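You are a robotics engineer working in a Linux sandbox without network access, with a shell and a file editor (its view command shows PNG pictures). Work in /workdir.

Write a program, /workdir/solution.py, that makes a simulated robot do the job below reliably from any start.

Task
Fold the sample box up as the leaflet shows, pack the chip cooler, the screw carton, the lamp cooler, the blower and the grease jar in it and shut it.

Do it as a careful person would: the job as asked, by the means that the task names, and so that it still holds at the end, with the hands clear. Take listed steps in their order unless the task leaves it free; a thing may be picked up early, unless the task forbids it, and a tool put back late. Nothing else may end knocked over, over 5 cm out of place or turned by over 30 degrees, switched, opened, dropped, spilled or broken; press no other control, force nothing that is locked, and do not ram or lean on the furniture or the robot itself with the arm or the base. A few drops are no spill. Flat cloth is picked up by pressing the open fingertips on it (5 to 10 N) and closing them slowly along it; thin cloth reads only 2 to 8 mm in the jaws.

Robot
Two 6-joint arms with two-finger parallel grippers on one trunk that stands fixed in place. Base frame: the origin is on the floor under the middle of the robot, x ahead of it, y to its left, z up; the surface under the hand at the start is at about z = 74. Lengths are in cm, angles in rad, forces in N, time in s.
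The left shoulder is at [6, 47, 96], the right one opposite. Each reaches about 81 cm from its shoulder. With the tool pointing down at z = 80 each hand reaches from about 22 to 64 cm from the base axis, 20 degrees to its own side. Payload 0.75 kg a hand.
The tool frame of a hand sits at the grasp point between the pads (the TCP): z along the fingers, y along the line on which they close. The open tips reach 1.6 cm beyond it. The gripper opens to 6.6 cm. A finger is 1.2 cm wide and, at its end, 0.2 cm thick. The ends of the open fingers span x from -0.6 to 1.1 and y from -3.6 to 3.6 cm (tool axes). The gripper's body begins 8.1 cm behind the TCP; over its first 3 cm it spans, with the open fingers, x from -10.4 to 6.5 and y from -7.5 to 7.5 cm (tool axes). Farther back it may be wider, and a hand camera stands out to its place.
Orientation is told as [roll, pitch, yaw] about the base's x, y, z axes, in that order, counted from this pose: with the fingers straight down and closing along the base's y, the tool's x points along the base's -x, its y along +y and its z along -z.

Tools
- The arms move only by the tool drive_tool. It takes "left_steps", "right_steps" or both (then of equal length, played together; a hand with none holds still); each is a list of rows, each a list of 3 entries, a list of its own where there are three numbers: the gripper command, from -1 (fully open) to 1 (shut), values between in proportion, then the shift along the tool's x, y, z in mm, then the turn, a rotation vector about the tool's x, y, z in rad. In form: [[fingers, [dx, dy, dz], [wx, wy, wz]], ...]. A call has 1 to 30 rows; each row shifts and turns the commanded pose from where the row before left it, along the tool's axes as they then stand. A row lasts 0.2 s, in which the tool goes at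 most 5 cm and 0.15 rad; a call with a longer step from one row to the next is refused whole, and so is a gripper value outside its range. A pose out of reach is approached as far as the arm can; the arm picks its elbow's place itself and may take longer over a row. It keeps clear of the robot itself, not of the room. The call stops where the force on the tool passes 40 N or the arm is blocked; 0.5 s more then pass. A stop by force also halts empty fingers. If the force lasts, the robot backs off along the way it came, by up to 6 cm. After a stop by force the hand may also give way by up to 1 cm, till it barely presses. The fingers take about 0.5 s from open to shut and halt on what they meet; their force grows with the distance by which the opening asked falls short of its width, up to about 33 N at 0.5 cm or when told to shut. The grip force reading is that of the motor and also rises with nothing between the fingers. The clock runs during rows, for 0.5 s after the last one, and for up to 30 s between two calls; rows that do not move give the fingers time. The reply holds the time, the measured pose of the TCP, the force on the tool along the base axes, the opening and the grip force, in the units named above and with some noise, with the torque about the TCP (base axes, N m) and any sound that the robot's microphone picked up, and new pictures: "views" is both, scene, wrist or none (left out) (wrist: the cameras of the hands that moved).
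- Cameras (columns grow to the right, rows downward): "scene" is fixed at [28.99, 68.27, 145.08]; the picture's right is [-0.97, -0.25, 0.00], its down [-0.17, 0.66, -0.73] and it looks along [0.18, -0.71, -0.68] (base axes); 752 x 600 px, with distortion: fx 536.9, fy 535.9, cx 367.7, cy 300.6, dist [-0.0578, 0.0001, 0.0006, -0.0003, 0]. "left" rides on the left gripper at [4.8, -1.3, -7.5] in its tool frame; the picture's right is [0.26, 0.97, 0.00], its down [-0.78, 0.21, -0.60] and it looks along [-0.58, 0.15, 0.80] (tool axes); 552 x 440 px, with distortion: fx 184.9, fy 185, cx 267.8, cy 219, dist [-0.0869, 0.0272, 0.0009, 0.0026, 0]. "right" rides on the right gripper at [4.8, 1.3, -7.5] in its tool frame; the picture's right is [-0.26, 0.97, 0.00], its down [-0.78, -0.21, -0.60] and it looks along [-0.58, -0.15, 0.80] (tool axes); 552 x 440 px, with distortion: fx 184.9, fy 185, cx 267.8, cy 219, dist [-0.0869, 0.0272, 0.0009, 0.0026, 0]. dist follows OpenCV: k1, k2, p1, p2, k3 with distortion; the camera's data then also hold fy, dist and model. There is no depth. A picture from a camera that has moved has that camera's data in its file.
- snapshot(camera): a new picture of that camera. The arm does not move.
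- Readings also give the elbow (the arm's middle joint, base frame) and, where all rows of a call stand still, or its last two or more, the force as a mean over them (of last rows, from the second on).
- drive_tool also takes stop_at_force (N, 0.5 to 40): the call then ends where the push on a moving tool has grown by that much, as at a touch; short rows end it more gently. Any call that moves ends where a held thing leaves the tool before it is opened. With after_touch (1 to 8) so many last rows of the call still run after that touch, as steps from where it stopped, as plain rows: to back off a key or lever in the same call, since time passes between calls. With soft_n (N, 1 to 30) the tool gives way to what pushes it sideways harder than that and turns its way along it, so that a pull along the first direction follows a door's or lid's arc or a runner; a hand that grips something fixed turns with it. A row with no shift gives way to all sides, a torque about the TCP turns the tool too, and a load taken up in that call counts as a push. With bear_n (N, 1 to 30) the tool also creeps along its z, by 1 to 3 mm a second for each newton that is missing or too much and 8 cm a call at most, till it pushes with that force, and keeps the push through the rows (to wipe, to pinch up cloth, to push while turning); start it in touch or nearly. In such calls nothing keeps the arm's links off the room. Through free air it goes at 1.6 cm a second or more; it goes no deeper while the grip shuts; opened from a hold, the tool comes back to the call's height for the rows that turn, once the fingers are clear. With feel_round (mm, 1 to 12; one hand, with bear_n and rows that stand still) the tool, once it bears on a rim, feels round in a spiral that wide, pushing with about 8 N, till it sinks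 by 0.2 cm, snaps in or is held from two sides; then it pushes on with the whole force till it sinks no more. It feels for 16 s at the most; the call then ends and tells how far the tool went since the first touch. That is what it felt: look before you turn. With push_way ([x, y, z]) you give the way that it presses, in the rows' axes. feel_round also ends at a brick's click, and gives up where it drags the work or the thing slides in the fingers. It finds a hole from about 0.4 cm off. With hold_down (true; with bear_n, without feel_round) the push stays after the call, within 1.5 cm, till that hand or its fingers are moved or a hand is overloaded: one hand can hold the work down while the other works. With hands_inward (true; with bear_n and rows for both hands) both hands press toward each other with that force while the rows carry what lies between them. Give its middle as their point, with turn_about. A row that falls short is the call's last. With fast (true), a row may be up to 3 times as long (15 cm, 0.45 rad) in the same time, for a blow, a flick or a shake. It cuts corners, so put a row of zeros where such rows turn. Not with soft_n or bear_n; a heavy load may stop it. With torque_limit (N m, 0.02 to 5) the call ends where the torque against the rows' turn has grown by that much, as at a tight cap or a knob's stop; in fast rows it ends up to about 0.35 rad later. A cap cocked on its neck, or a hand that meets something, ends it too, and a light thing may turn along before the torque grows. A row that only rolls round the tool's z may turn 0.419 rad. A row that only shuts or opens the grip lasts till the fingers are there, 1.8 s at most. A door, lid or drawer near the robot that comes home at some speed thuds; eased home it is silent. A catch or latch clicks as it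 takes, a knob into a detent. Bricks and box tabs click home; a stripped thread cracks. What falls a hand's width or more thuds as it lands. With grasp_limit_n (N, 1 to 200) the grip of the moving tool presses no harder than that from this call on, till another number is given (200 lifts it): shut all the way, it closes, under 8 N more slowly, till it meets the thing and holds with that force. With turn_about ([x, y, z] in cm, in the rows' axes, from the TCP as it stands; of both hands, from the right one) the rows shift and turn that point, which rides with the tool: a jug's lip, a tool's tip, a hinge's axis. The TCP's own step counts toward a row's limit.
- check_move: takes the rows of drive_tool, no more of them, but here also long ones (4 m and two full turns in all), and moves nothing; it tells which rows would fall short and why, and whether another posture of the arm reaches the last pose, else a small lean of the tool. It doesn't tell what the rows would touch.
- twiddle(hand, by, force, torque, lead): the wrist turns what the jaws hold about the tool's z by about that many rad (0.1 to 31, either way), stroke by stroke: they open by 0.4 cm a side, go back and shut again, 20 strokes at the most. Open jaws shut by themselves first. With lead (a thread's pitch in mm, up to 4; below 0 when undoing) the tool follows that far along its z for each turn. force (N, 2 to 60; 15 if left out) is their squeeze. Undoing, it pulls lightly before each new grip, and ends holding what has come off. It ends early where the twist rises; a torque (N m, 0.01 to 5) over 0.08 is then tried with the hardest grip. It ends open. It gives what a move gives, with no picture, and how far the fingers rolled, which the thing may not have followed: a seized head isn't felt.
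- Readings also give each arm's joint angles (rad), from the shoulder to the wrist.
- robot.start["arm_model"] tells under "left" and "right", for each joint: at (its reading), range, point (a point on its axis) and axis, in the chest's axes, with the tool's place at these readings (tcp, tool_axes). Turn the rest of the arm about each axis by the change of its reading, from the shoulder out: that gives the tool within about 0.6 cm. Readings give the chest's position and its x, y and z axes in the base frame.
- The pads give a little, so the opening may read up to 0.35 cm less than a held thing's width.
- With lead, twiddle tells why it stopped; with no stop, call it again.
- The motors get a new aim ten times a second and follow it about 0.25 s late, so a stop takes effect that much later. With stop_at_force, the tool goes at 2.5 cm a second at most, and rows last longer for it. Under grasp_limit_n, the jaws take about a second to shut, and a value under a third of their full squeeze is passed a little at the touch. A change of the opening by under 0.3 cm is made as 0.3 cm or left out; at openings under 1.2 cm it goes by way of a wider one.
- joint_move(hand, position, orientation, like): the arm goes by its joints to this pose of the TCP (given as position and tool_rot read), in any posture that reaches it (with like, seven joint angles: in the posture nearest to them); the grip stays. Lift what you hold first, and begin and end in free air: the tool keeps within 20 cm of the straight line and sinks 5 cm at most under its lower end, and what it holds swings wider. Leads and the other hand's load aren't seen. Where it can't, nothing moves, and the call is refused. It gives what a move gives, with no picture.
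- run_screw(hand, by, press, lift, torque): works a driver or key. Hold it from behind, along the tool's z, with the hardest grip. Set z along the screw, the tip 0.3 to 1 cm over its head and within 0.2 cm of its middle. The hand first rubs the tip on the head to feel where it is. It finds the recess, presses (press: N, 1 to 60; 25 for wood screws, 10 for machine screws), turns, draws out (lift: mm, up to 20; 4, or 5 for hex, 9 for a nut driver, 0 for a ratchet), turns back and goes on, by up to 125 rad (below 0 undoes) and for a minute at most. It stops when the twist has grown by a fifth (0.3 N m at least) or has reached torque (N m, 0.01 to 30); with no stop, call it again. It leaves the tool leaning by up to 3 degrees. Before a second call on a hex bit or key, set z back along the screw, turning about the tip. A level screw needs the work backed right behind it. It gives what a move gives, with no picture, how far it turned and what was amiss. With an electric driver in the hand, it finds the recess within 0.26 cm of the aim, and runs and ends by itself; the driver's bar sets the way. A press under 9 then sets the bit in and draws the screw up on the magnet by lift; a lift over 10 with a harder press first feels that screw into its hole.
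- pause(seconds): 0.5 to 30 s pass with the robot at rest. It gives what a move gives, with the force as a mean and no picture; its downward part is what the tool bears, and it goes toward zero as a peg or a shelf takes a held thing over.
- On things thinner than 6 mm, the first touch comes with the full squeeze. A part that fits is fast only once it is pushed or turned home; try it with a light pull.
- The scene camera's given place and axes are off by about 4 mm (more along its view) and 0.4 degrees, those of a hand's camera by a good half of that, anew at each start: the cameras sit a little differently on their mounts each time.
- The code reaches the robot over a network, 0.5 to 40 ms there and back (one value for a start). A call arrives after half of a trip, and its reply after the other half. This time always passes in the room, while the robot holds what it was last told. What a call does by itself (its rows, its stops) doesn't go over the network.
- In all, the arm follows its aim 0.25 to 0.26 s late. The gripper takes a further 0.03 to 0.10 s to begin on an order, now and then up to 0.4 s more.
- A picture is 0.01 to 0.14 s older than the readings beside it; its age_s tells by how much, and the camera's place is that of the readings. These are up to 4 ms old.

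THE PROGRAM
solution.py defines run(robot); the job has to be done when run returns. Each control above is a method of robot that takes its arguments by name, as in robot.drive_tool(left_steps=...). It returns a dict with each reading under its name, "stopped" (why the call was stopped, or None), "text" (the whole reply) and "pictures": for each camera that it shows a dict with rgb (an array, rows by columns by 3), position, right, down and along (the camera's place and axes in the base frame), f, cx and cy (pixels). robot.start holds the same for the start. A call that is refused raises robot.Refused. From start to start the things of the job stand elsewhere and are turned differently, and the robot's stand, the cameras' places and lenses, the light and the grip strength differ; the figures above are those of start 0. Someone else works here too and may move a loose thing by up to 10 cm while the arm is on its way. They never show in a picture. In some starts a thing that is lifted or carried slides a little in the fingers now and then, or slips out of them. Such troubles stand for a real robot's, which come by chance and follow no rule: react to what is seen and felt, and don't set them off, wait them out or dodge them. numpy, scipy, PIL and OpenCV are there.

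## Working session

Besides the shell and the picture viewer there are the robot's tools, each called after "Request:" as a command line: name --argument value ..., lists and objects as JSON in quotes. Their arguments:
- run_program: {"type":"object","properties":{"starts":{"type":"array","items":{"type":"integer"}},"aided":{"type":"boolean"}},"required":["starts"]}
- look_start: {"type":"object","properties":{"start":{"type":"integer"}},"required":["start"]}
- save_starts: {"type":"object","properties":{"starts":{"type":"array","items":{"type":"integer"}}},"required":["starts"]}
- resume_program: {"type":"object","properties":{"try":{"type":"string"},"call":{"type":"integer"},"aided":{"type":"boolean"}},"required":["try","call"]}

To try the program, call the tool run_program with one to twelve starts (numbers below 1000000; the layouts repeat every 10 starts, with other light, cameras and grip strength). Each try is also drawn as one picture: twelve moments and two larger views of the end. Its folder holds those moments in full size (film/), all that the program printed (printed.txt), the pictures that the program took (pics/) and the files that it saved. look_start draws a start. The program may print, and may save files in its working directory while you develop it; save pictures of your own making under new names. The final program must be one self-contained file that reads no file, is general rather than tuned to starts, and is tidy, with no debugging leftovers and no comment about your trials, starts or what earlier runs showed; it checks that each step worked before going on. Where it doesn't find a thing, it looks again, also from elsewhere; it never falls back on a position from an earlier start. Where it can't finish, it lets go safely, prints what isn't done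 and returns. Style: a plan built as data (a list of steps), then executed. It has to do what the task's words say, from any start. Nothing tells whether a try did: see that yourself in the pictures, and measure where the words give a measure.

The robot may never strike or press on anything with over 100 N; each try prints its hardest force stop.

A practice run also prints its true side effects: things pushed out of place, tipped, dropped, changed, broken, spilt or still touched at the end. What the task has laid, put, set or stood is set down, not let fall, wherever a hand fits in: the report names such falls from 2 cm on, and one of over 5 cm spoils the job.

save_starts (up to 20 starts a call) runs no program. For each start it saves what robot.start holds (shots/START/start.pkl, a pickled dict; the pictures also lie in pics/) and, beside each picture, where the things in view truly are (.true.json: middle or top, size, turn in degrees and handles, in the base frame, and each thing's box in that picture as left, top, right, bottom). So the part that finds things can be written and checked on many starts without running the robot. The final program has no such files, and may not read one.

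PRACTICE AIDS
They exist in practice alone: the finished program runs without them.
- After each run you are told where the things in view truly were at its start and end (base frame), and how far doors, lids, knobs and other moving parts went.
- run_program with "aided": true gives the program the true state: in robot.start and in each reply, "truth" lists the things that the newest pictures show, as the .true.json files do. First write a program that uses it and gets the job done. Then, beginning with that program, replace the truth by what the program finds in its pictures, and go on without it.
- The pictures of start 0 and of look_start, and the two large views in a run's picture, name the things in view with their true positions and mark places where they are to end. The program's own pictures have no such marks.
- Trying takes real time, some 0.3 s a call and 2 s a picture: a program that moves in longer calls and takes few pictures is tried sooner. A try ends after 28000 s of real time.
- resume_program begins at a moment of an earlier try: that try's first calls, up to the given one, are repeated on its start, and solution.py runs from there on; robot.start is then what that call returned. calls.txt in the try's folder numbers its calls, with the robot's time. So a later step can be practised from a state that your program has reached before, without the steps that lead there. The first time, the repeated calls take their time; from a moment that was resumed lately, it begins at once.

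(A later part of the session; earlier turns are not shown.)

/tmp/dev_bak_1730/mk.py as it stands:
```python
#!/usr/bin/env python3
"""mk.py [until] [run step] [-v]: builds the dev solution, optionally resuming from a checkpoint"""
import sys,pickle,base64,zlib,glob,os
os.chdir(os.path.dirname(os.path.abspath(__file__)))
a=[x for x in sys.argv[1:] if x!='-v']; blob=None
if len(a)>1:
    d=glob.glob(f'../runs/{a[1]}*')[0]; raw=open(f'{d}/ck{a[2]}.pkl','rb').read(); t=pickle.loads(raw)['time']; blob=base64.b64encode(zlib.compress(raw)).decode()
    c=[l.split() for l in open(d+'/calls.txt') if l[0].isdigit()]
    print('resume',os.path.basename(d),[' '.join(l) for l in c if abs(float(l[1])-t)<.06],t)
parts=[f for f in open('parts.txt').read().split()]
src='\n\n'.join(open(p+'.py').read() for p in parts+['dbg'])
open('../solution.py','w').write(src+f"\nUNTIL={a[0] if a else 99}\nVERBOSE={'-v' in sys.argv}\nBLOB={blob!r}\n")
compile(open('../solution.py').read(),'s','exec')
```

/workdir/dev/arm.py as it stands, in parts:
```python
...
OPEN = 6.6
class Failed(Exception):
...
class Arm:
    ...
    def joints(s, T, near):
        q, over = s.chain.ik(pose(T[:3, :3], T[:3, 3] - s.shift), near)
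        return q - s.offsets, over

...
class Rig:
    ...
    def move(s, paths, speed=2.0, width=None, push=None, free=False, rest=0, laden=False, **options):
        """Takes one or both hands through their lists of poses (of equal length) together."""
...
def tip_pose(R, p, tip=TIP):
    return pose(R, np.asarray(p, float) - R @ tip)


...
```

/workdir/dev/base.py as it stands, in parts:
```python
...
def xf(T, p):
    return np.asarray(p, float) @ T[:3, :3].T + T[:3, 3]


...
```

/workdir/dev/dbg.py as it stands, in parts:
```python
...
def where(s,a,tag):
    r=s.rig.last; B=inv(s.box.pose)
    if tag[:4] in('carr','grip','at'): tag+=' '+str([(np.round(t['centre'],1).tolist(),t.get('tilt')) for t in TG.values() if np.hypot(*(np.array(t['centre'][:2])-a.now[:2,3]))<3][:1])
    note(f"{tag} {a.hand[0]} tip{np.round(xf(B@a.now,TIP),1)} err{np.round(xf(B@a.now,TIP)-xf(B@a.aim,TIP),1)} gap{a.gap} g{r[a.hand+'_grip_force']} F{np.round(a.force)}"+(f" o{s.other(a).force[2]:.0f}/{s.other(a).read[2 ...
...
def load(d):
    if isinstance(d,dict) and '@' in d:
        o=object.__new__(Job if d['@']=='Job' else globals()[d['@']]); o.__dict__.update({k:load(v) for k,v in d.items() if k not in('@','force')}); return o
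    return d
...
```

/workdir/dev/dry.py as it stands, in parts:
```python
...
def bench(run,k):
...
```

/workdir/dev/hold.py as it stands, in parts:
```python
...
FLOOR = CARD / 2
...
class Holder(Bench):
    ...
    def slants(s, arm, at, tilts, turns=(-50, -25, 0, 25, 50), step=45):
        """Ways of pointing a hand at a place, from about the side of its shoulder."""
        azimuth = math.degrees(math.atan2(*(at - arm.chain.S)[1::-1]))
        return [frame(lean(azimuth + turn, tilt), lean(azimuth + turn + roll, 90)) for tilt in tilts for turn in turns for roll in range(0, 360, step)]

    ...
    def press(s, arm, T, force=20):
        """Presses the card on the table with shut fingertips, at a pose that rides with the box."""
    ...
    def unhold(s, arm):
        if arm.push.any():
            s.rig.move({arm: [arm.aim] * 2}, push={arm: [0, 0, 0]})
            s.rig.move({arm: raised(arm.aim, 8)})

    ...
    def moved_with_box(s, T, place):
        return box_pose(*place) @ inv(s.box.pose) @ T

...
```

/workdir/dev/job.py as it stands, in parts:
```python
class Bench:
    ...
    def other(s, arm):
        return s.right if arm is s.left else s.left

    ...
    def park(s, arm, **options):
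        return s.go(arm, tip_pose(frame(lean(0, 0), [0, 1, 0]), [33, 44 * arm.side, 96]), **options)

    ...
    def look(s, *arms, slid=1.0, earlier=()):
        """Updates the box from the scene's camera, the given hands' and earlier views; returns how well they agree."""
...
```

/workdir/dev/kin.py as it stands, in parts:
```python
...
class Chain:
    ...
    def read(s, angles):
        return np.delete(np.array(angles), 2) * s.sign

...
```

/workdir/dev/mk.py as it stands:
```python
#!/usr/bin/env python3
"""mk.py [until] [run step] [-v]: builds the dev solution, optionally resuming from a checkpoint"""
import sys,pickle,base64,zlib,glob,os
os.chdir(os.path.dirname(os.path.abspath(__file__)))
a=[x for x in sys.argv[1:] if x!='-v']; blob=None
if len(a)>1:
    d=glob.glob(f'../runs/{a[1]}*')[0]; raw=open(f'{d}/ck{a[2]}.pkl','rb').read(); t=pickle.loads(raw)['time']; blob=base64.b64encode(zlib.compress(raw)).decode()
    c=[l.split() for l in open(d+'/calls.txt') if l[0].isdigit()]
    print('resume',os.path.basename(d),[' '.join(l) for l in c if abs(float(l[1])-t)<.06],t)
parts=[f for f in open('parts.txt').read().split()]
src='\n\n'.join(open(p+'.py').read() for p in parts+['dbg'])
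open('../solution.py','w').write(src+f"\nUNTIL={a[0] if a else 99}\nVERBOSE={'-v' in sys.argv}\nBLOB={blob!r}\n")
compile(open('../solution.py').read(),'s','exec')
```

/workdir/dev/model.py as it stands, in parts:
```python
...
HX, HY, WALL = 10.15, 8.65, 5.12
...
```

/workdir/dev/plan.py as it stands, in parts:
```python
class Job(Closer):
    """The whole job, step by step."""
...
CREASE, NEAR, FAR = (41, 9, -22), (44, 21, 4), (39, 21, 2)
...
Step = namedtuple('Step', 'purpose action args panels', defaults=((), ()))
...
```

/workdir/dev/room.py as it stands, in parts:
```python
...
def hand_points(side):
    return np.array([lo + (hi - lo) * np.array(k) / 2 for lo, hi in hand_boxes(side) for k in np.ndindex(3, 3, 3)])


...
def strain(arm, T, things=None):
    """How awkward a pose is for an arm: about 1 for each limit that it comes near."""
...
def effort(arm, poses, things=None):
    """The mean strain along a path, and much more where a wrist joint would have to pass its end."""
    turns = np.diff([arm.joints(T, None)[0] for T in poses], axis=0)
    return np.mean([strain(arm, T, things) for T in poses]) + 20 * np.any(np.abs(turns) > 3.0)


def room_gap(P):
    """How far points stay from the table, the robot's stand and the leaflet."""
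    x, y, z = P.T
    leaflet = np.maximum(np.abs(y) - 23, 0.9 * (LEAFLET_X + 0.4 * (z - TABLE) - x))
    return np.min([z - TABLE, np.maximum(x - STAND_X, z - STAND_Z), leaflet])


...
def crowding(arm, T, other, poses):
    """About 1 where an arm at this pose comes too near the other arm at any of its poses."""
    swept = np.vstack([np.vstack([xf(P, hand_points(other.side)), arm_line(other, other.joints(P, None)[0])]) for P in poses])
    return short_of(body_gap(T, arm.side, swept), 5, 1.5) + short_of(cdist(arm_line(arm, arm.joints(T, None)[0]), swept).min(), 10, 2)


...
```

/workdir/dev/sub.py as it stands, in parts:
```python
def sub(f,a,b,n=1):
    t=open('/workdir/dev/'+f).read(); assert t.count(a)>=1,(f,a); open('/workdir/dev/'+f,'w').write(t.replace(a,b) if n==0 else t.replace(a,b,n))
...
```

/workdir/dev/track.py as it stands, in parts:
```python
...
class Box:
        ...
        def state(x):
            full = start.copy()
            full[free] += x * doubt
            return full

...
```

```bash
cd /workdir/dev; cat hold.py fold.py plan.py
```

```text
FLIPS = (1, -1)
FLOOR = CARD / 2


def gap_for(width, angle, u, tilt):
    """The opening at which jaws astride a crease hold its flap at this angle."""
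    a, p = rad(angle), rad(tilt)
    along, normal, closing = np.array([[math.cos(a), math.sin(a)], [math.sin(a), -math.cos(a)], [math.cos(p), math.sin(p)]])
    tip = np.array([u, FLOOR + 0.2 * max(0.0, closing[1])])
    if angle < 90 + tilt:
        return (width * along + CARD / 2 * normal - tip) @ closing
    return (CARD / 2 - tip @ normal) / (closing @ normal)


def rest_after(bend):
    return 0.6 * (bend - 15)


class Holder(Bench):
    """Holding the box down, and taking and moving it by a wall."""

    def slants(s, arm, at, tilts, turns=(-50, -25, 0, 25, 50), step=45):
        """Ways of pointing a hand at a place, from about the side of its shoulder."""
        azimuth = math.degrees(math.atan2(*(at - arm.chain.S)[1::-1]))
        return [frame(lean(azimuth + turn, tilt), lean(azimuth + turn + roll, 90)) for tilt in tilts for turn in turns for roll in range(0, 360, step)]

    def press_pose(s, arm, options, work, things):
        """Which of these poses keeps shut fingers best clear of the things and of the other hand's poses."""
        other = s.other(arm)
        swept = np.vstack([np.vstack([xf(T, hand_points(other.side)), arm_line(other, other.joints(T, None)[0])]) for T in work])

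        def cost(T):
            return strain(arm, T, things) + short_of(body_gap(T, arm.side, swept), 6, 1.5) + short_of(finger_gap(T, 0, things), 1.2, 0.7) + \
                short_of(cdist(arm_line(arm, arm.joints(T, None)[0]), swept).min(), 10, 2) + 3 * (1 + T[2, 2])
        return min(options, key=cost)

    def press(s, arm, T, force=20):
        """Presses the card on the table with shut fingertips, at a pose that rides with the box."""
        T = inv(s.box.pose) @ T
        s.approach(arm, raised(s.box.pose @ T, 8), 0)
        T = s.box.pose @ T
        T = raised(T, 0.5 * abs(T[2, 0]) + 0.2 * abs(T[2, 1]))
        s.rig.move({arm: raised(T, 1.0)}, free=True)
        s.rig.move({arm: T}, speed=0.4)
        s.rig.move({arm: [T] * 3}, push={arm: [0, 0, -force]})
        where(s, arm, 'held')

    def hold(s, arm, y, work):
        """Holds the box down by its floor, clear of the other hand's poses."""
        options = [tip_pose(R, p) for p in xf(s.box.pose, [[x, y, FLOOR] for x in (-2, 1)]) for R in s.slants(arm, p, (10, 22, 34))]
        s.press(arm, s.press_pose(arm, options, work, s.things(['base'])))

    def unhold(s, arm):
        if arm.push.any():
            s.rig.move({arm: [arm.aim] * 2}, push={arm: [0, 0, 0]})
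            s.rig.move({arm: raised(arm.aim, 8)})

    def wall_grip(s, name, at, flip, slant, depth):
        """Tool pose with the jaws on either face of a wall that stands at an angle, slanting along it."""
        tilt = np.clip(s.box[name] - 60, -25, 0)
        R = ry(-rad(tilt)) @ rotv([rad(slant), 0, 0]) @ frame([0, 0, -1], [flip, 0, 0])
        return crease(s.box.frames(), name, at) @ tip_pose(R, ry(-rad(tilt)) @ [0, 0, depth + 0.01 * abs(slant)])

    def handles(s, *names):
        return [(n, at, flip, slant) for n in names if s.box[n] > 24 for at in (-4.5, -2, 0, 2, 4.5) for flip in FLIPS for slant in (-24, -12, 0, 12, 24)]

    def take_wall(s, arm, names, cost=lambda handle, T: 0.0, depth=1.9):
        """Pinches one of the named walls, in the way that costs least."""
        other, things = s.other(arm), s.things(names)
        if not s.handles(*names):
            raise Failed('a side that should stand lies flat')

        def total(handle):
            T = s.wall_grip(*handle, depth)
            return strain(arm, T, things) + crowding(arm, T, other, [other.aim]) + 0.02 * handle[1] ** 2 + (handle[3] / 30) ** 2 + cost(handle, T)
        best = min(s.handles(*names), key=total)
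        note('take', best, round(total(best), 1))
        s.approach(arm, backed(s.wall_grip(*best, depth), 7), OPEN)
        T = s.wall_grip(*best, depth)
        s.rig.move({arm: T}, speed=1.5)
        s.rig.move({arm: [T] * 6}, width=np.linspace(5.5, 0, 6), grasp_limit_n=200, rest=1)
        where(s, arm, 'took')
        if s.box[best[0]] < rest_after(65):
            s.box.expect(best[0], rest_after(65), 8)
        return best, T

    def leave_wall(s, arm):
        s.rig.move({arm: arm.aim}, width=5, grasp_limit_n=200, push={arm: [0, 0, 0]}, rest=1)
        s.rig.move({arm: backed(arm.aim, 7)}, width=OPEN, rest=1)

    def moved_with_box(s, T, place):
        return box_pose(*place) @ inv(s.box.pose) @ T

    def drag(s, arm, place):
        """Draws the box, which this hand has pinched, over the table to a place."""
        goal = s.moved_with_box(arm.aim, place)
        s.rig.move({arm: [raised(arm.aim, 0.4), raised(goal, 0.4), goal]}, speed=2.0, rest=1)
        s.box.state[:3] = place
        s.box.state[:2] += arm.now[:2, 3] - goal[:2, 3]

    def tipped(s, T, angle):
        """Where a pose that rides with the box lies when the box is tipped about its far edge."""
        hinge = crease(s.box.frames(), 'far', 0)
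        return hinge @ pose(ry(rad(angle)), [0, 0, 0]) @ inv(hinge) @ T

    def bent(s, name, T, angle):
        """Where a pose that rides with a side lies when that is bent further."""
        hinge = crease(s.box.frames(), name, 0)
        return hinge @ pose(ry(-rad(angle)), [0, 0, 0]) @ inv(hinge) @ T

    def carry(s, place, slack=(1.5, 1.5, 4)):
        """Takes the box by a standing side and draws it to a place."""
        arm = s.left
        for attempt in range(3 if s.handles('near', 'far') else 0):
            if (np.abs(s.box.state[:3] - place) < slack).all():
                return True
            s.take_wall(arm, ['near', 'far'], lambda handle, T: 2 * effort(arm, [T, s.moved_with_box(T, place)]))
            s.drag(arm, place)
            s.leave_wall(arm)
            s.look(arm, slid=2.0)
        return (np.abs(s.box.state[:3] - place) < [3, 3, 6]).all()

    def move_box(s, place):
        if not s.carry(place):
            raise Failed('the box could not be moved to where the hands reach it')
def under_blank(tip, near, hold, tilt):
    """The station at which the near edge of a blank, tipped about its far crease, lies this far up the outer pad."""
    edge = ry(-rad(tip)) @ ([2 * HX, 0, 0] + ry(-rad(near)) @ [WALL, 0, -FLOOR])
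    return *(edge - ry(-rad(tilt)) @ [0, 0, hold])[::2] - [2 * HX, 0], tilt, OPEN


def pinch_side(tip, tilt):
    """The station at which the jaws pinch the near side of a tipped blank."""
    return *(ry(-rad(tip)) @ [2 * HX, 0, 0] + ry(-rad(tilt)) @ [0, 0, 2.7])[::2] - [2 * HX, 0], tilt, 0


class Folder(Holder):
    """Gets the two sides off the table and folds them up."""

    def pin_far(s, tip, work):
        """The right hand pins the far side by its crease, clear of the blank as it will be tipped."""
        arm, flat = s.right, ['far', 'far_front', 'far_back']
        things = np.vstack([s.things(NAMES), xf(s.tipped(np.eye(4), tip), skin(s.box.frames(), flat))])
        spot = xf(s.box.pose, [HX + 1.4, -7.0, FLOOR])
        s.press(arm, s.press_pose(arm, [tip_pose(R, spot) for R in s.slants(arm, spot, (20, 30, 37, 44), (-15, 0, 15, 30, 45, 60), 30)], work, things))

    def edge_path(s, at, flip):
        """Poses in which the outer finger comes down by the near edge, takes it up and gets under it for a pinch."""
        near = s.box['near'] * (s.box['near'] > 6)
        least = WALL * math.sin(rad(near))
        stations = [under_blank(tip, near, max(least, hold), tilt) for tip, hold, tilt in
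                    ((0, 0, -8), (5, 0.1, -17), (11, 0.3, -20), (14, 1.3, -22), (23, 2.6, -42))]
        stations = [(WALL + 0.8, -FLOOR, -8, OPEN)] + stations + [pinch_side(24, -42), pinch_side(12, -28), pinch_side(0, -15)]
        return [astride(crease(s.box.frames(), 'near', at), *station, flip, 1) for station in stations]

    def reach_edge(s, start, edge, inward):
        """Slides the left fingertip over the table to the blank's edge, and returns whether it got there.

        Where it drops off the table and is caught by that instead, it comes down again nearer to the blank.
        """
        arm, across = s.left, s.box.pose[:3, 0]
        for nearer in (0, 0.35, 0.6):
            T = moved(start, nearer * across)
            s.rig.move({arm: raised(T, 1.0)}, free=True)
            s.rig.move({arm: T}, speed=0.4, push={arm: [0, 0, -9]})
            where(s, arm, 'down')
            s.rig.move({arm: edge}, speed=0.3, push={arm: 8.5 * inward + [0, 0, -7]})
            where(s, arm, 'in')
            miss = (arm.aim - arm.now)[:3, 3]
            if miss @ across < 0.35 or miss[2] < 0.35:
                return True
            s.rig.move({arm: [start, raised(start, 1.0)]}, speed=0.6, push={arm: [0, 0, 0]})
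        return False

    def take_blank(s, places):
        """Pins the flat blank and tips it up by its near edge till the left hand can pinch the side."""
        arm, pinned = s.left, None

        def later(T):
            return [s.moved_with_box(P, place) for P, place in zip((s.tipped(s.bent('near', T, -50), 58), s.bent('near', T, 69)), places)]

        def cost(stance):
            path = s.edge_path(*stance)
            return 4 * effort(arm, path[:2] + path[3::2] + later(path[-1]), s.things(NAMES)) + (stance[0] / 8) ** 2
        for attempt in range(8):
            if s.box['near'] > 30:
                s.unhold(s.right)
                s.park(s.right)
                s.take_wall(arm, ['near'], lambda handle, T: 4 * effort(arm, later(T)), depth=2.7)
                return
            stance = min(((at, flip) for at in ((-3, 0, 3, 6), (-1.5, 1.5, 4.5))[(attempt + s.setbacks) % 2] for flip in FLIPS), key=cost)
            note('stance', stance, round(cost(stance), 1))
            s.go(arm, raised(s.edge_path(*stance)[0], 7), width=OPEN, rest=1)
            if pinned is None or np.linalg.norm(s.box.state[:2] - pinned) > 0.6:
                s.unhold(s.right)
                s.pin_far(26, s.edge_path(*stance)[::2])
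                pinned = s.box.state[:2].copy()
            s.look(arm, slid=0.5)
            path, arm.finger = s.edge_path(*stance), stance[1]
            inward, down = s.box.pose[:3, 0] * (1 if s.box['near'] < 6 else 0.2), np.array([0, 0, -1.0])
            if not s.reach_edge(*path[:2], inward):
                continue
            s.rig.move({arm: [path[1]] * 2}, push={arm: 8.5 * inward})
            where(s, arm, 'edge')
            s.rig.move({arm: path[2:4]}, speed=0.6)
            where(s, arm, 'lifted')
            s.rig.move({arm: path[4], s.right: s.right.aim}, speed=0.3, push={arm: 9 * inward, s.right: 24 * down - 5 * inward}, rest=1)
            where(s, arm, 'wedged')
            s.rig.move({arm: path[5], s.right: s.right.aim}, speed=0.8, push={arm: [0, 0, 0], s.right: 20 * down})
            where(s, arm, 'scooped')
            s.rig.move({arm: [blend(*path[5:7], t) for t in (0, 0, 0.3, 0.6, 1, 1)]}, width=np.linspace(5.5, 0, 6), grasp_limit_n=200, rest=2)
            where(s, arm, 'pinch')
            arm.finger = 0
            if 0.08 < arm.gap < 0.45:
                s.unhold(s.right)
                s.rig.move({arm: path[7:]}, speed=1.5, rest=1)
                s.box.expect('near', 73, 5)
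                s.box.expect('far', 10, 8)
                s.look(s.right)
                return
            s.rig.move({arm: backed(arm.aim, 4)}, width=OPEN)
            s.go(arm, raised(path[0], 9), rest=1)
            s.box.expect('near', 15, 20)
            s.look(arm)
        raise Failed('the flat box could not be lifted off the table')

    def crease_far(s, place, then):
        """Tips the blank by its near side while the far one is pinned, so that the far side stays off the table."""
        arm = s.left
        if s.box['far'] > 20:
            return
        s.take_blank((place, then))
        s.drag(arm, place)

        def tip(T, *stations):
            return [s.tipped(s.bent('near', T, -bend), angle) for angle, bend in stations]
        for attempt in range(3):
            T, most = arm.aim, 58 + 4 * attempt
            s.pin_far(most, [T] + tip(T, (30, 35), (most, 50)))
            s.rig.move({arm: tip(T, *[(a, min(50, 1.1 * a)) for a in np.linspace(0, most, 7)[1:]])}, speed=1.6, push={arm: [0, 0, -1.5]}, rest=2)
            s.rig.dwell(6)
            where(s, arm, 'tipped')
            s.rig.move({arm: tip(T, (45, 48), (33, 36))}, speed=2, push={arm: [0, 0, 0]})
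            s.unhold(s.right)
            s.rig.move({arm: tip(T, (22, 24), (11, 12), (0, 0))}, speed=2, rest=1)
            s.box.expect('far', 32, 12)
            s.look(s.right)
            if s.box['far'] > 17:
                s.park(s.right)
                return
        raise Failed('the far side could not be creased')

    def turn_side(s, name, place, then=None):
        """Pinches a raised side and bends it far over, so that it springs back to nearly upright."""
        arm = s.left

        def swing(T, last):
            R = crease(s.box.frames(), name, 0)[:3, :3].T @ T[:3, 2]
            return [s.bent(name, T, a) for a in np.linspace(0, last - 90 - math.degrees(math.atan2(R[0], -R[2])), 7)]
        for attempt in range(3):
            if arm.width and s.box[name] > 79:
                return
            if arm.width:
                s.carry(place, [2.5, 3, 6])
                s.take_wall(arm, [name], lambda handle, T: 3 * effort(arm, swing(T, 144)[::3]), depth=2.7)
            else:
                s.drag(arm, place)
                s.look(slid=1.0)
            path = swing(arm.aim, 144 + 2 * attempt)
            s.rig.move({arm: path}, speed=1.5)
            s.rig.dwell(14)
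            where(s, arm, 'over')
            s.rig.move({arm: path[-2:0:-1]}, speed=2)
            if then:
                s.drag(arm, then)
            s.leave_wall(arm)
            s.box.expect(name, 82, 8)
            s.look(arm)
        raise Failed(f'the {name} side does not stay up')

    def far_stroke(s, at, flip):
        """Poses and openings in which the inner fingertip pins the floor while the outer pad takes the far side up."""
        gap = gap_for(WALL, max(0.0, s.box['far']), -0.7, -3)
        stations = [(-0.9, -3, OPEN), (-0.7, -3, gap)] + [(-0.5, -3, share * gap) for share in (0.85, 0.6, 0.3)] + [(-0.35, 0, 0.5), (-0.35, 30, 0.5)]
        return [astride(crease(s.box.frames(), 'far', at), u, 0.1, p, g, flip) for u, p, g in stations], [g for u, p, g in stations]

    def lift_far(s, rest, place):
        """Raises the creased far side until it stands high enough to be pinched."""
        arm = s.left
        for attempt in range(5):
            if s.box['far'] > rest:
                return
            s.carry(place, [4, 4, 8])
            things = s.things(['far', 'far_front', 'far_back'])

            def cost(stance):
                poses = s.far_stroke(*stance)[0][::3]
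                return 2 * effort(arm, poses, things) + 0.01 * stance[0] ** 2 + 0.03 * abs(arm.joints(poses[0], None)[0][5] - arm.q[5])
            stance = min(((at, flip) for at in np.linspace(-6, 6, 7) for flip in FLIPS), key=cost)
            s.approach(arm, raised(s.far_stroke(*stance)[0][0], 8), OPEN)
            (path, gaps), arm.finger = s.far_stroke(*stance), -stance[1]
            s.rig.move({arm: raised(path[0], 1.0)}, free=True)
            s.rig.move({arm: path[0]}, speed=0.4)
            s.rig.move({arm: path[:1] * 2}, push={arm: [0, 0, -18]})
            s.rig.move({arm: path[1]}, width=gaps[1], speed=0.3, grasp_limit_n=200)
            where(s, arm, 'pinned')
            s.rig.move({arm: path[2:4]}, width=gaps[2:4], speed=0.2)
            where(s, arm, 'half')
            s.rig.move({arm: path[4:6]}, width=[gaps[4], 0], speed=0.3, rest=1)
            where(s, arm, 'shut')
            s.rig.move({arm: path[6]}, speed=1.2, push={arm: [0, 0, -5]}, rest=1)
            where(s, arm, 'over')
            s.rig.move({arm: raised(path[5], 0.5)}, speed=1.0, push={arm: [0, 0, 0]})
            s.rig.move({arm: raised(path[3], 1.0)}, width=4, speed=0.6)
            arm.finger = 0
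            s.rig.move({arm: raised(path[1], 8)}, width=OPEN, rest=1)
            s.box.expect('far', 50, 18)
            s.look(arm, slid=1.5)
        raise Failed('the far side could not be raised')
class Job(Closer):
    """The whole job, step by step."""

    def carry_out(s, step):
        """Does a step; after a setback it lets go, looks and tries again. Returns why it gave up, if it did."""
        for s.setbacks in range(4):
            try:
                if s.setbacks and s.scene is not None:
                    s.inspect(step.panels)
                step.action(s, *step.args)
                return None
            except (Failed, s.rig.robot.Refused) as trouble:
                note('SETBACK', trouble)
                reason = str(trouble)
                s.let_go()
        return reason


# Places of the box (x, y, yaw) at which the hands reach the work in question well.
CREASE, NEAR, FAR = (41, 9, -22), (44, 21, 4), (39, 21, 2)
ENDS, FRONT, SEAT, LID = (40, 10, 0), (39, 4, -5), (42, 1, -15), (41, -1, 0)
SIDES, FRONT_PANELS, LID_PANELS = ('near', 'far'), ('front', 'rim', 'inner'), ('back', 'lid')

# A step: what it is for, what does it, with what, and the panels that a setback in it may leave anywhere.
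Step = namedtuple('Step', 'purpose action args panels', defaults=((), ()))
PLAN = [
    Step('find the flat box', Job.survey),
    Step('find the things', Job.find_goods),
    Step('get the sides off the table', Job.crease_far, (CREASE, NEAR), SIDES),
    Step('fold up the near side', Job.turn_side, ('near', NEAR, FAR), SIDES),
    Step('raise the far side', Job.lift_far, (44, FAR), SIDES),
    Step('fold up the far side', Job.turn_side, ('far', FAR), SIDES),
    Step('move the box between the hands', Job.move_box, (ENDS,), SIDES),
    Step('fold in the front ears', Job.fold_ears, ('front', 88), ('near_front', 'far_front')),
    Step('fold in the back ears', Job.fold_ears, ('back', 88), ('near_back', 'far_back')),
    Step('set the far side upright', Job.set_upright, ('far',), SIDES),
    Step('raise the front wall', Job.raise_front, (FRONT,), FRONT_PANELS),
    Step('roll the front wall over and lock it', Job.lock_front, (FRONT, SEAT), FRONT_PANELS + SIDES),
    Step('raise the lid', Job.raise_lid, (LID,), LID_PANELS),
    Step('fold in the near wing', Job.fold_flap, ('near_wing', 85), LID_PANELS + ('near_wing',)),
    Step('fold in the far wing', Job.fold_flap, ('far_wing', 85), LID_PANELS + ('far_wing',)),
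    Step('bend the tuck', Job.fold_flap, ('tuck', 45), LID_PANELS + ('tuck',)),
    *[Step('pack the ' + name, Job.pack, (name,)) for name in GOODS],
    Step('check that all five things are in', Job.check_packed),
    Step('shut the box', Job.shut, (), LID_PANELS + ('tuck',)),
]
```

```bash
cd /workdir/dev; cat dry.py | head -60; echo ------; cat off.py | head -40; echo -----; head -8 /workdir/runs/125_start315/notes.txt | cut -c1-250; for r in 124_start318 125_start312 125_start317; do echo $r; sed -n '1,/== 1 /p' /workdir/runs/$r/notes.txt | cut -c1-220; done
```

```text
import os
HERE=os.path.dirname(os.path.abspath(__file__))
exec(open(HERE+"/off.py").read())
exec(open(HERE+"/dbg.py").read())
OUT=[]
def note(*a): OUT.append(' '.join(map(str,a)))
def where(*a): pass
tell=spotted=where
def bench(run,k):
    raw=open(rundir(run)+f'/ck{k}.pkl','rb').read()
    s,_=restore(Fake(1),base64.b64encode(zlib.compress(raw)))
    def move(paths,width=None,push=None,**o):
        for a,p in paths.items():
            a.q=a.q_aim=a.joints(p[-1] if isinstance(p,list) else p,None)[0]
            if push and a in push: a.push=np.array(push[a],float)
        return dict(stopped=None)
    s.rig.move=move; s.rig.command=lambda *a:None; s.rig.insist=lambda *a,**k:0; s.look=lambda *a,**k:1; s.go=lambda a,T,**k:move({a:T})
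    for a in (s.left,s.right): a.gap=0.2
    return s
------
import os
HERE=os.path.dirname(os.path.abspath(__file__))
for f in open(HERE+'/parts.txt').read().split(): exec(compile(open(HERE+'/'+f+'.py').read(),f+'.py','exec'))
import pickle,time,json,sys,glob
from PIL import Image
np.set_printoptions(linewidth=200,suppress=True,precision=2)
def note(*a): print(*a)
def draw(sight,F,k=2):
    v=sight.view; im=cv2.resize(np.uint8(np.clip(v.rgb,0,255)),None,fx=k,fy=k,interpolation=cv2.INTER_CUBIC)
    def dots(uv,c):
        for p in uv:
            if np.all(np.abs(p)<3000): cv2.circle(im,(int((p[0]+.5)*k),int((p[1]+.5)*k)),1,c,-1)
    for i,P in enumerate(OUTLINES):
        Q=np.array([[*(a+(b-a)*t),0] for a,b in sides_of(P)[:len(P)] for t in np.linspace(0,1,14)]); uv,ok=v.sees(xf(F[i],Q)); dots(uv[ok],(255,0,255))
    m=np.abs(sight.misses(F))<2; n=len(sight.edge)
    e=v.proj(sight.eye+sight.edge*20); dots(e[m[:n]],(0,0,255)); dots(e[~m[:n]],(255,0,0))
    b=v.proj(sight.eye+sight.brown*20); dots(b[m[n:]],(0,255,255)); dots(b[~m[n:]],(255,255,0))
    return im
def sheet(ims,out='/tmp/m.png',cols=2,w=700):
    h=int(w*.8); rows=(len(ims)+cols-1)//cols; M=np.zeros((rows*h,cols*w,3),np.uint8)
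    for j,im in enumerate(ims): M[j//cols*h:j//cols*h+h,j%cols*w:j%cols*w+w]=np.clip(cv2.resize(im,(w,h),interpolation=cv2.INTER_AREA),0,255)
    Image.fromarray(M).save(out)
def rundir(r): return glob.glob(f'{HERE}/../runs/{r}*')[0]
def shots(r): return pickle.load(open(rundir(r)+'/shots.pkl','rb'))
def toview(d):
    T,K=d['T'],d['K']
    return View(dict(rgb=cv2.imdecode(d['png'],1),right=T[:3,0],down=T[:3,1],along=T[:3,2],position=T[:3,3],f=K[0,0],fy=K[1,1],cx=K[0,2],cy=K[1,2],dist=d['d']),1.0)
class Fake:
    def __init__(s,k=0): s.start=pickle.load(open(f'{HERE}/../shots/{k}/start.pkl','rb'))
-----
0 == 0 rearrange
106 survey [8, 8] True
190 STOP drive_tool stopped in row 5 (left hand): the force on the tool passed its limit a [ 5. -1.  0.] [-6.  1. -4.]
210 STOP drive_tool stopped in row 4 (right hand): the force on the tool passed its limit  [-0. -1. -1.] [9. 8. 0.]
257 == 1 survey
364 survey [8, 8] True
364 == 2 find_goods
371 == 3 crease_far (41, 9, -22)
124_start318
0 == 0 rearrange
102 survey [8, 8] True
155 STOP drive_tool stopped in row 4 (left hand): the force on the tool passed its limit a [ 5. -2.  6.] [-0. -1. -1.]
180 STOP drive_tool stopped in row 4 (left hand): the force on the tool passed its limit a [ 5. -2.  6.] [4. 1. 3.]
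204 STOP drive_tool stopped in row 5 (left hand): the force on the tool passed its limit a [ 6. -1.  5.] [1. 1. 0.]
229 STOP drive_tool stopped in row 5 (left hand): the force on the tool passed its limit a [ 5. -2.  4.] [ 1. -0. -0.]
253 STOP drive_tool stopped in row 4 (left hand): the force on the tool passed its limit a [ 4. -2.  5.] [ 0.  0. -1.]
277 STOP drive_tool stopped in row 5 (left hand): the force on the tool passed its limit a [ 5. -2.  4.] [-1. -0. -0.]
289 == 1 survey
125_start312
0 == 0 rearrange
99 survey [8, 8] True
123 STOP drive_tool stopped in row 6 (left hand): the force on the tool passed its limit a [ 4. -2. -1.] [0. 1. 0.]
228 STOP drive_tool stopped in row 5 (left hand): the force on the tool passed its limit a [ 5. -3. -0.] [ 0. -1. -0.]
235 == 1 survey
125_start317
0 == 0 rearrange
104 survey [8, 8] True
205 STOP drive_tool stopped in row 4 (right hand): the force on the tool passed its limit  [-1. -0. -2.] [ 9. 10.  1.]
259 == 1 survey
```

```bash
cd /workdir/dev; cat dbg.py; python3 - <<'E'
import pickle,glob
s=pickle.load(open(glob.glob('/workdir/shots/0/start.pkl')[0],'rb'))
import pprint
pprint.pprint(s['arm_model']['right'])
E
```

```text
import pickle,base64,zlib
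TN={'near':'left side','far':'right side','near_front':'left front ear','far_front':'right front ear','near_back':'left back ear','far_back':'right back ear','front':'front wall','rim':'wall top','inner':'inner wall','back':'back wall','lid':'lid','near_wing':'left lid wing','far_wing':'right lid wing','tuck':'lid flap'}
TG={}; TQ=np.zeros(15); TB=[0,0,0]; SHOTS=[]; BENCH=[]
def tq(r):
    for t in r.get('truth',[]):
        if t['name'] in GOODS: TG[t['name']]=t
        if t['name']=='sample box': TB[:]=[*t['centre'][:2],t['yaw']]
        for k,v in TN.items():
            if t['name']=='sample box '+v: TQ[IX[k]]=t['now']
    return TQ
SH=dict(zip(NAMES,'B n f nF fF nB fB F R I K L nW fW T'.split()))
def angles(q): return ' '.join(f"{SH[n]}{v:.0f}" for n,v in zip(NAMES,q) if abs(v)>1)
LINES=[]; TEXT=[]
def note(*a):
    line=f"{BENCH[0].rig.last['time_s']:.0f} "+' '.join(map(str,a)); LINES.append(line)

def note_if(c,*a):
    if c: note(*a)
def seen(s,sights,count,share,tries):
    q=tq(s.rig.robot.lasttruth); b=s.box.state
    note(f"look#{len(SHOTS)} {count} {share:.2f}{'' if tries==1 else ' x%d'%tries} {np.round(b[:3],1)} {angles(b[3:])} | d{np.round(b[:3]-TB,1)} {angles(q)}")
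    SHOTS.append(dict(state=b.copy(),doubt=s.box.doubt.copy(),truth=(list(TB),q.copy()),views=[dict(png=cv2.imencode('.png',np.uint8(np.clip(v.view.rgb,0,255)))[1],T=v.view.T,K=v.view.K,d=v.view.d) for v in sights]))
def spotted(s,view,name,place,quality):
    t=[t for t in s.rig.robot.lasttruth.get('truth',[]) if t['name']==name]
    if SPOT: note('see',view.arm.hand[0] if view.arm else 's',name[:4],f'{quality:.2f}',None if place is None else np.round(place,1),*([np.round(t[0]['centre'],1),t[0]['yaw'],'tilt%s'%t[0].get('tilt')] if t else []))
SPOT=False
def tell(s,a,H,flip,tag):
    T=inv(H)@a.now; i,o=[xf(T,[.38,k*flip*a.gap/2,1.6])[::2] for k in(-1,1)]; r=s.rig.last
    note(f"{tag} {np.round(i,1)} {np.round(o,1)} gap{a.gap} g{r[a.hand+'_grip_force']} F{np.round(a.force)}",angles(tq(r)),np.round(TB,1),'STOP' if r['stopped'] else '')
def torques(s,a,tag):
    r=s.rig.last; J=a.chain.jacobian(a.q); tau=J[:3].T@a.force/100+J[3:].T@np.array(r[a.hand+'_torque']); qc=a.chain.ik(a.cmd,a.q)[0]
    note(tag,'tau',np.round(tau,2),'K*dq',np.round((a.q-qc)*a.STIFF,2),'g',np.round(a.weight(a.q)[1:5],1),'way',a.way,'lever',np.round(J[2,1:3]),'err',np.round((a.q-a.q_aim)*1e3))
def where(s,a,tag):
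    r=s.rig.last; B=inv(s.box.pose)
    if tag[:4] in('carr','grip','at'): tag+=' '+str([(np.round(t['centre'],1).tolist(),t.get('tilt')) for t in TG.values() if np.hypot(*(np.array(t['centre'][:2])-a.now[:2,3]))<3][:1])
    note(f"{tag} {a.hand[0]} tip{np.round(xf(B@a.now,TIP),1)} err{np.round(xf(B@a.now,TIP)-xf(B@a.aim,TIP),1)} gap{a.gap} g{r[a.hand+'_grip_force']} F{np.round(a.force)}"+(f" o{s.other(a).force[2]:.0f}/{s.other(a).read[2,3]:.2f}" if s.other(a).push.any() else ''),angles(tq(r)),np.round(TB,1),'STOP' if r['stopped'] else '')
Arm.force=property(lambda a:np.array(BENCH[0].rig.last[a.hand+'_force']))
class Spy:
    def __init__(s,robot): s.robot=robot; s.start=robot.start; s.Refused=robot.Refused; s.lasttruth={}
    def __getattr__(s,k):
        f=getattr(s.robot,k)
        def call(**kw):
            r=f(**kw)
            if 'truth' in r: s.lasttruth=r; tq(r)
            if r.get('stopped'): note('STOP',k,r['stopped'][:70],np.round(r['left_force']),np.round(r['right_force']))
            odd={a:b for a,b in r.items() if a not in s.start and a not in('stopped','truth','text','pictures','taken','stops so far') and 'mean' not in a and 'allow' not in a and not a.startswith('stopped')}
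            if odd: note('ODD',k,str(odd)[:250])
            return r
        return call
def dump(o):
    if isinstance(o,(Arm,Rig,Bench,Box,Chain)): return {'@':type(o).__name__,**{k:dump(v) for k,v in o.__dict__.items() if k not in('robot','last','left','right','arms')}}
    return o
def checkpoint(s,k):
    pickle.dump(dict(step=k,time=s.rig.last['time_s'],bench=dump(s),arms={h:dump(a) for h,a in s.rig.arms.items()},TQ=TQ,TB=TB),open(f'ck{k}.pkl','wb'))
def load(d):
    if isinstance(d,dict) and '@' in d:
        o=object.__new__(Job if d['@']=='Job' else globals()[d['@']]); o.__dict__.update({k:load(v) for k,v in d.items() if k not in('@','force')}); return o
    return d
def restore(robot,blob):
    c=pickle.loads(zlib.decompress(base64.b64decode(blob))); s=load(c['bench']); g=s.rig
    g.robot,g.last,g.arms=robot,robot.start,{h:load(a) for h,a in c['arms'].items()}
    s.goods=getattr(s,'goods',{}); s.gains=getattr(s,'gains',dict(scene=1.0,left=1.0,right=1.0))
    g.clicks=getattr(g,'clicks',0); s.left,s.right=g.left,g.right=g.arms['left'],g.arms['right']; TQ[:]=c['TQ']; TB[:]=c['TB']
    for a in g.arms.values(): a.update(robot.start); a.finger=0; a.unsure=bool(np.abs(a.push).sum()==0 and (a.width>6 or a.now[2,3]>84))
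    return s,c['step']
def run(robot):
    np.set_printoptions(suppress=True,linewidth=200)
    robot=Spy(robot)
    s,k0=restore(robot,BLOB) if BLOB else (Job(robot),0)
    BENCH[:]=[s]; SHOTS.clear(); LINES.clear()
    try:
        for k,step in list(enumerate(PLAN))[k0:UNTIL]:
            note('==',k,step.action.__name__,*step.args[:1]); why=s.carry_out(step)
            if why: print('FAILED',k,why); break
            checkpoint(s,k+1)
    finally:
        note('END',angles(TQ),'|',*[f"{n[:2]}{np.round(xf(inv(box_pose(*TB)),t['centre']),1)}" for n,t in TG.items()])
        pickle.dump(SHOTS,open('shots.pkl','wb')); open('notes.txt','w').write('\n'.join(LINES)+'\n')
        if VERBOSE: print('\n'.join(LINES[-3:]))
{'at': [0.27786, -0.18937, 0.0, 1.8319, -0.00087, 1.50849, 0.27821],
 'axis': [[0.0, 0.0, 1.0],
          [-0.2742, 0.9617, 0.0],
          [0.0, 0.0, 0.0],
          [-0.2742, 0.9617, 0.0],
          [0.9592, 0.2735, -0.0715],
          [-0.2743, 0.9616, -0.0008],
          [-0.0087, -0.0033, -1.0]],
 'point': [[6.0, -47.0, -4.8],
           [6.0, -47.0, 0.0],
           [6.0, -47.0, 0.0],
           [6.19, -46.95, 30.58],
           [25.38, -41.47, 29.15],
           [34.97, -38.74, 28.44],
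           [34.88, -38.77, 17.96]],
 'range': [[-3.05433, 3.05433],
           [-1.81514, 1.22173],
           [0.0, 0.0],
           [0.03491, 3.10669],
           [-3.05433, 3.05433],
           [-1.8326, 2.19911],
           [-3.05433, 3.05433]],
 'slides': [False, False, False, False, False, False, False],
 'tcp': [34.8, -38.81, 8.47],
 'tool_axes': [[-1.0, 0.0011, 0.0079],
               [0.0011, 1.0, -0.0033],
               [-0.0079, -0.0033, -1.0]]}
```

```bash
cd /workdir/dev; cat > /tmp/pin.py <<'E'
exec(open('/workdir/dev/dry.py').read().replace('os.path.abspath(__file__)',"'/workdir/dev/x'"))
s=bench('125_start315',3)
arm=s.right
print(arm.chain.L, arm.offsets, arm.shift)
for place in [(45.2,9.2,25),(48.6,-0.2,23),(48,7,25),(48,7,15),(48,7,0),(46,6.7,-11),(47.7,5.3,-3),(42,3.9,13),(49,8,30),(45,5,25)]:
    s.box.state[:3]=place
    spot=xf(s.box.pose,[HX+1.4,-7.0,FLOOR])
    out=[]
    for tilt in (37,44,50,56,62):
        o=[tip_pose(R,spot) for R in s.slants(arm,spot,(tilt,),(-15,0,15,30,45,60),30)]
        T=min(o,key=lambda T:strain(arm,T))
        q,over=arm.joints(T,None); P=xf(T,hand_points(arm.side))
        out.append(f"{tilt}: c{strain(arm,T):.1f} q1 {q[1]:.2f} ov{over:.0f} q4 {q[4]:.2f} gap{room_gap(P):.1f}")
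    print(place,' | '.join(out))
E
python3 /tmp/pin.py
```

```text
Traceback (most recent call last):
  File "/tmp/pin.py", line 1, in <module>
    exec(open('/workdir/dev/dry.py').read().replace('os.path.abspath(__file__)',"'/workdir/dev/x'"))
    ~~~~^^^^^^^^^^^^^^^^^^^^^^^^^^^^^^^^^^^^^^^^^^^^^^^^^^^^^^^^^^^^^^^^^^^^^^^^^^^^^^^^^^^^^^^^^^^^
  File "<string>", line 3, in <module>
  File "<string>", line 3, in <module>
FileNotFoundError: [Errno 2] No such file or directory: '/tmp/parts.txt'
```

```bash
cd /workdir/dev; sed -i '1s/.*/__file__="\/workdir\/dev\/x"; exec(open("\/workdir\/dev\/dry.py").read())/' /tmp/pin.py; python3 /tmp/pin.py
```

```text
[np.float64(30.587561197323332), np.float64(29.993676000117087), np.float64(19.98084582794232)] [ 0.01  0.01 -0.    0.   -0.05 -0.03] [-0.08 -0.06  0.27]
(45.2, 9.2, 25) 37: c38.1 q1 1.44 ov2 q4 0.89 gap2.5 | 44: c38.1 q1 1.46 ov1 q4 0.74 gap2.6 | 50: c26.9 q1 1.39 ov-0 q4 0.51 gap1.5 | 56: c21.3 q1 1.31 ov-1 q4 0.26 gap0.3 | 62: c28.8 q1 1.29 ov-2 q4 0.06 gap-0.8
(48.6, -0.2, 23) 37: c8.6 q1 1.21 ov-2 q4 0.65 gap2.5 | 44: c4.4 q1 1.16 ov-3 q4 0.42 gap2.6 | 50: c4.6 q1 1.15 ov-4 q4 0.39 gap1.5 | 56: c7.2 q1 1.14 ov-5 q4 0.33 gap0.3 | 62: c13.2 q1 1.15 ov-6 q4 0.38 gap-0.8
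(48, 7, 25) 37: c39.2 q1 1.44 ov3 q4 0.89 gap2.5 | 44: c39.0 q1 1.46 ov1 q4 0.75 gap2.6 | 50: c39.0 q1 1.42 ov-0 q4 0.52 gap-0.6 | 56: c24.8 q1 1.35 ov-1 q4 0.29 gap0.3 | 62: c30.8 q1 1.32 ov-2 q4 0.09 gap-0.8
(48, 7, 15) 37: c34.9 q1 1.44 ov1 q4 0.89 gap2.5 | 44: c18.8 q1 1.32 ov-1 q4 0.57 gap1.1 | 50: c12.1 q1 1.26 ov-2 q4 0.37 gap1.5 | 56: c14.7 q1 1.23 ov-3 q4 0.16 gap0.3 | 62: c20.4 q1 1.26 ov-3 q4 0.35 gap-0.8
(48, 7, 0) 37: c6.6 q1 1.18 ov-2 q4 0.62 gap2.5 | 44: c3.4 q1 1.13 ov-4 q4 0.39 gap2.6 | 50: c3.8 q1 1.13 ov-4 q4 0.37 gap1.5 | 56: c6.5 q1 1.12 ov-5 q4 0.33 gap0.3 | 62: c12.7 q1 1.13 ov-6 q4 0.39 gap-0.8
(46, 6.7, -11) 37: c0.7 q1 1.00 ov-6 q4 0.41 gap2.5 | 44: c0.4 q1 1.00 ov-7 q4 0.36 gap2.6 | 50: c1.4 q1 0.99 ov-8 q4 0.31 gap1.5 | 56: c5.1 q1 1.07 ov-7 q4 0.61 gap0.3 | 62: c11.3 q1 1.09 ov-8 q4 0.67 gap-0.8
(47.7, 5.3, -3) 37: c2.6 q1 1.08 ov-4 q4 0.51 gap2.5 | 44: c1.7 q1 1.05 ov-6 q4 0.30 gap2.6 | 50: c2.1 q1 1.06 ov-6 q4 0.33 gap1.5 | 56: c5.3 q1 1.06 ov-7 q4 0.34 gap0.3 | 62: c12.0 q1 1.08 ov-8 q4 0.44 gap-0.8
(42, 3.9, 13) 37: c1.1 q1 1.02 ov-6 q4 0.44 gap2.5 | 44: c0.6 q1 1.01 ov-7 q4 0.37 gap2.6 | 50: c1.5 q1 1.01 ov-8 q4 0.32 gap1.5 | 56: c5.1 q1 1.01 ov-9 q4 0.36 gap0.3 | 62: c11.4 q1 1.10 ov-7 q4 0.67 gap-0.8
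(49, 8, 30) 37: c45.4 q1 1.44 ov5 q4 0.89 gap2.5 | 44: c44.3 q1 1.46 ov4 q4 0.75 gap2.6 | 50: c45.9 q1 1.49 ov2 q4 0.62 gap1.5 | 56: c52.0 q1 1.52 ov1 q4 0.48 gap0.3 | 62: c62.7 q1 1.55 ov0 q4 0.34 gap-0.8
(45, 5, 25) 37: c16.5 q1 1.31 ov-1 q4 0.75 gap2.5 | 44: c8.0 q1 1.21 ov-2 q4 0.48 gap2.6 | 50: c6.3 q1 1.17 ov-3 q4 0.27 gap1.5 | 56: c9.4 q1 1.19 ov-4 q4 0.34 gap0.3 | 62: c15.1 q1 1.19 ov-5 q4 0.37 gap-0.8
```

```bash
cd /workdir/dev; cp -r /workdir/dev /tmp/dev_bak_v1; cat sub.py; python3 - <<'E'
from sub import *
sub('fold.py','''    def pin_far(s, tip, work):''','''    def slide_blank(s, place, slack):
        """Where the flat blank lies too far from a place, lays a fingertip of each hand on its floor and slides it there."""
        arms = (s.left, s.right)
        for attempt in range(4):
            if (np.abs(s.box.state[:3] - place) < slack).all():
                return
            for arm in arms:
                spot = xf(s.box.pose, [0, 7 * arm.side, FLOOR])
                options = [tip_pose(R, spot) for R in s.slants(arm, spot, (15, 25, 35))]
                s.press(arm, min(options, key=lambda T: effort(arm, [T, s.moved_with_box(T, place)]) + crowding(arm, T, s.other(arm), [s.other(arm).aim]) + 3 * (1 + T[2, 2])), 8)
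            s.rig.move({arm: s.moved_with_box(arm.aim, place) for arm in arms}, speed=0.8, rest=2)
            s.box.state[:3] = place
            for arm in arms:
                where(s, arm, 'slid')
                s.unhold(arm)
            s.look(*arms, slid=3.0)
            for arm in arms:
                s.park(arm, width=OPEN)
        raise Failed('the flat box could not be slid to where the hands reach it')

    def pin_far(s, tip, work):''')
sub('plan.py','''CREASE, NEAR, FAR = (41, 9, -22), (44, 21, 4), (39, 21, 2)''','''FLAT_PLACE, CREASE, NEAR, FAR = (44, 5.5, -5), (41, 9, -22), (44, 21, 4), (39, 21, 2)''')
sub('plan.py','''    Step('get the sides off''','''    Step('bring the flat box within reach', Job.slide_blank, (FLAT_PLACE, (4, 4, 15))),
    Step('get the sides off''')
E
echo "$(cat parts.main) exp" > parts.txt; ./mk.py 4 125_start315 3; cp parts.main parts.txt
```

```text
def sub(f,a,b,n=1):
    t=open('/workdir/dev/'+f).read(); assert t.count(a)>=1,(f,a); open('/workdir/dev/'+f,'w').write(t.replace(a,b) if n==0 else t.replace(a,b,n))
def between(f,a,b,new):
    t=open('/workdir/dev/'+f).read(); i=t.index(a); j=t.index(b,i) if b else len(t); open('/workdir/dev/'+f,'w').write(t[:i]+new+t[j:])
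resume 125_start315 ['162 371.0 s drive_tool'] 371.0
```

Request:
resume_program --try "125_start315" --call 162 --aided true

```text
start 315: the program ran to its end; ended at 1065 s after 416 calls; force stops 2, the hardest at 40 N; side effects: none; picture: runs/126_start315/film.png
truly, at the start (base frame, cm): sample box middle [44.3, 5.5, 74.1], turned -1.0 degrees; chip cooler middle [40.8, -25.3, 75.2], turned -91.0 degrees; sample box inside top [44.3, 5.7, 74.3], turned -1.0 degrees; screw carton middle [49.3, -33.8, 75.1], turned -88.0 degrees; lamp cooler middle [49.5, -19.9, 75.2], turned -71.0 degrees; blower middle [60.0, -19.5, 75.0], turned -92.0 degrees; grease jar middle [48.3, -26.9, 75.4], turned -87.0 degrees; sample box left side middle [31.6, 5.6, 74.1], turned to 0.0 degrees (shut 90.0, open 0.0); sample box left back ear middle [31.8, 16.8, 74.1], turned to 0.0 degrees (shut 90.0, open 0.0); sample box left front ear middle [31.5, -5.6, 74.1], turned to -0.0 degrees (shut 90.0, open 0.0); sample box inner wall middle [44.1, -11.5, 74.1], turned to -0.0 degrees (shut 90.0, open 0.0); sample box back wall middle [44.5, 16.7, 74.1], turned to -0.0 degrees (shut 90.0, open 0.0); sample box front wall middle [44.2, -5.7, 74.1], turned to -0.0 degrees (shut 90.0, open 0.0); sample box wall top middle [44.2, -8.6, 74.1], turned to -0.0 degrees (shut 90.0, open 0.0); sample box left lid wing middle [32.9, 27.9, 74.1], turned to 0.0 degrees (shut 90.0, open 0.0); sample box lid middle [44.6, 27.4, 74.1], turned to 0.0 degrees (shut 90.0, open 0.0)
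truly, at the end (base frame, cm): sample box middle [44.0, 5.6, 74.2], turned 13.0 degrees; chip cooler middle [40.8, -25.3, 75.2], turned -91.0 degrees; sample box inside top [43.9, 5.7, 74.3], turned 13.0 degrees; screw carton middle [49.3, -33.8, 75.1], turned -88.0 degrees; lamp cooler middle [49.5, -19.9, 75.2], turned -71.0 degrees; blower middle [60.0, -19.5, 75.0], turned -92.0 degrees; grease jar middle [48.3, -26.9, 75.4], turned -87.0 degrees; sample box lid flap middle [36.7, 36.9, 74.2], turned to 0.0 degrees (shut 90.0, open 0.0); sample box lid middle [39.0, 26.9, 74.1], turned to 0.0 degrees (shut 90.0, open 0.0); sample box left lid wing middle [27.6, 24.6, 74.2], turned to 0.0 degrees (shut 90.0, open 0.0); sample box right lid wing middle [50.3, 29.9, 74.2], turned to 0.0 degrees (shut 90.0, open 0.0); sample box back wall middle [41.4, 16.5, 74.1], turned to -0.0 degrees (shut 90.0, open 0.0); sample box left back ear middle [29.1, 13.6, 74.2], turned to 0.0 degrees (shut 90.0, open 0.0); sample box right back ear middle [53.8, 19.3, 74.2], turned to 0.1 degrees (shut 90.0, open 0.0); sample box left front ear middle [34.1, -8.2, 74.2], turned to 0.0 degrees (shut 90.0, open 0.0); sample box inner wall middle [47.8, -10.9, 74.2], turned to 0.0 degrees (shut 90.0, open 0.0)
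truly, parts that move: sample box left side turns from 90 (shut) to 0 (open) degrees: 0 at the start, 0 to 0 on the way, 0 at the end; sample box left back ear turns from 90 (shut) to 0 (open) degrees: 0 at the start, 0 to 0 on the way, 0 at the end; sample box left front ear turns from 90 (shut) to 0 (open) degrees: -0 at the start, -0 to -0 on the way, 0 at the end; sample box inner wall turns from 90 (shut) to 0 (open) degrees: -0 at the start, -0 to -0 on the way, 0 at the end; sample box back wall turns from 90 (shut) to 0 (open) degrees: -0 at the start, -0 to -0 on the way, -0 at the end; sample box front wall turns from 90 (shut) to 0 (open) degrees: -0 at the start, -0 to 0.1 on the way, 0 at the end; sample box wall top turns from 90 (shut) to 0 (open) degrees: -0 at the start, -0 to -0 on the way, -0 at the end; sample box left lid wing turns from 90 (shut) to 0 (open) degrees: 0 at the start, 0 to 0 on the way, 0 at the end
FAILED 3 the flat box could not be slid to where the hands reach it
```

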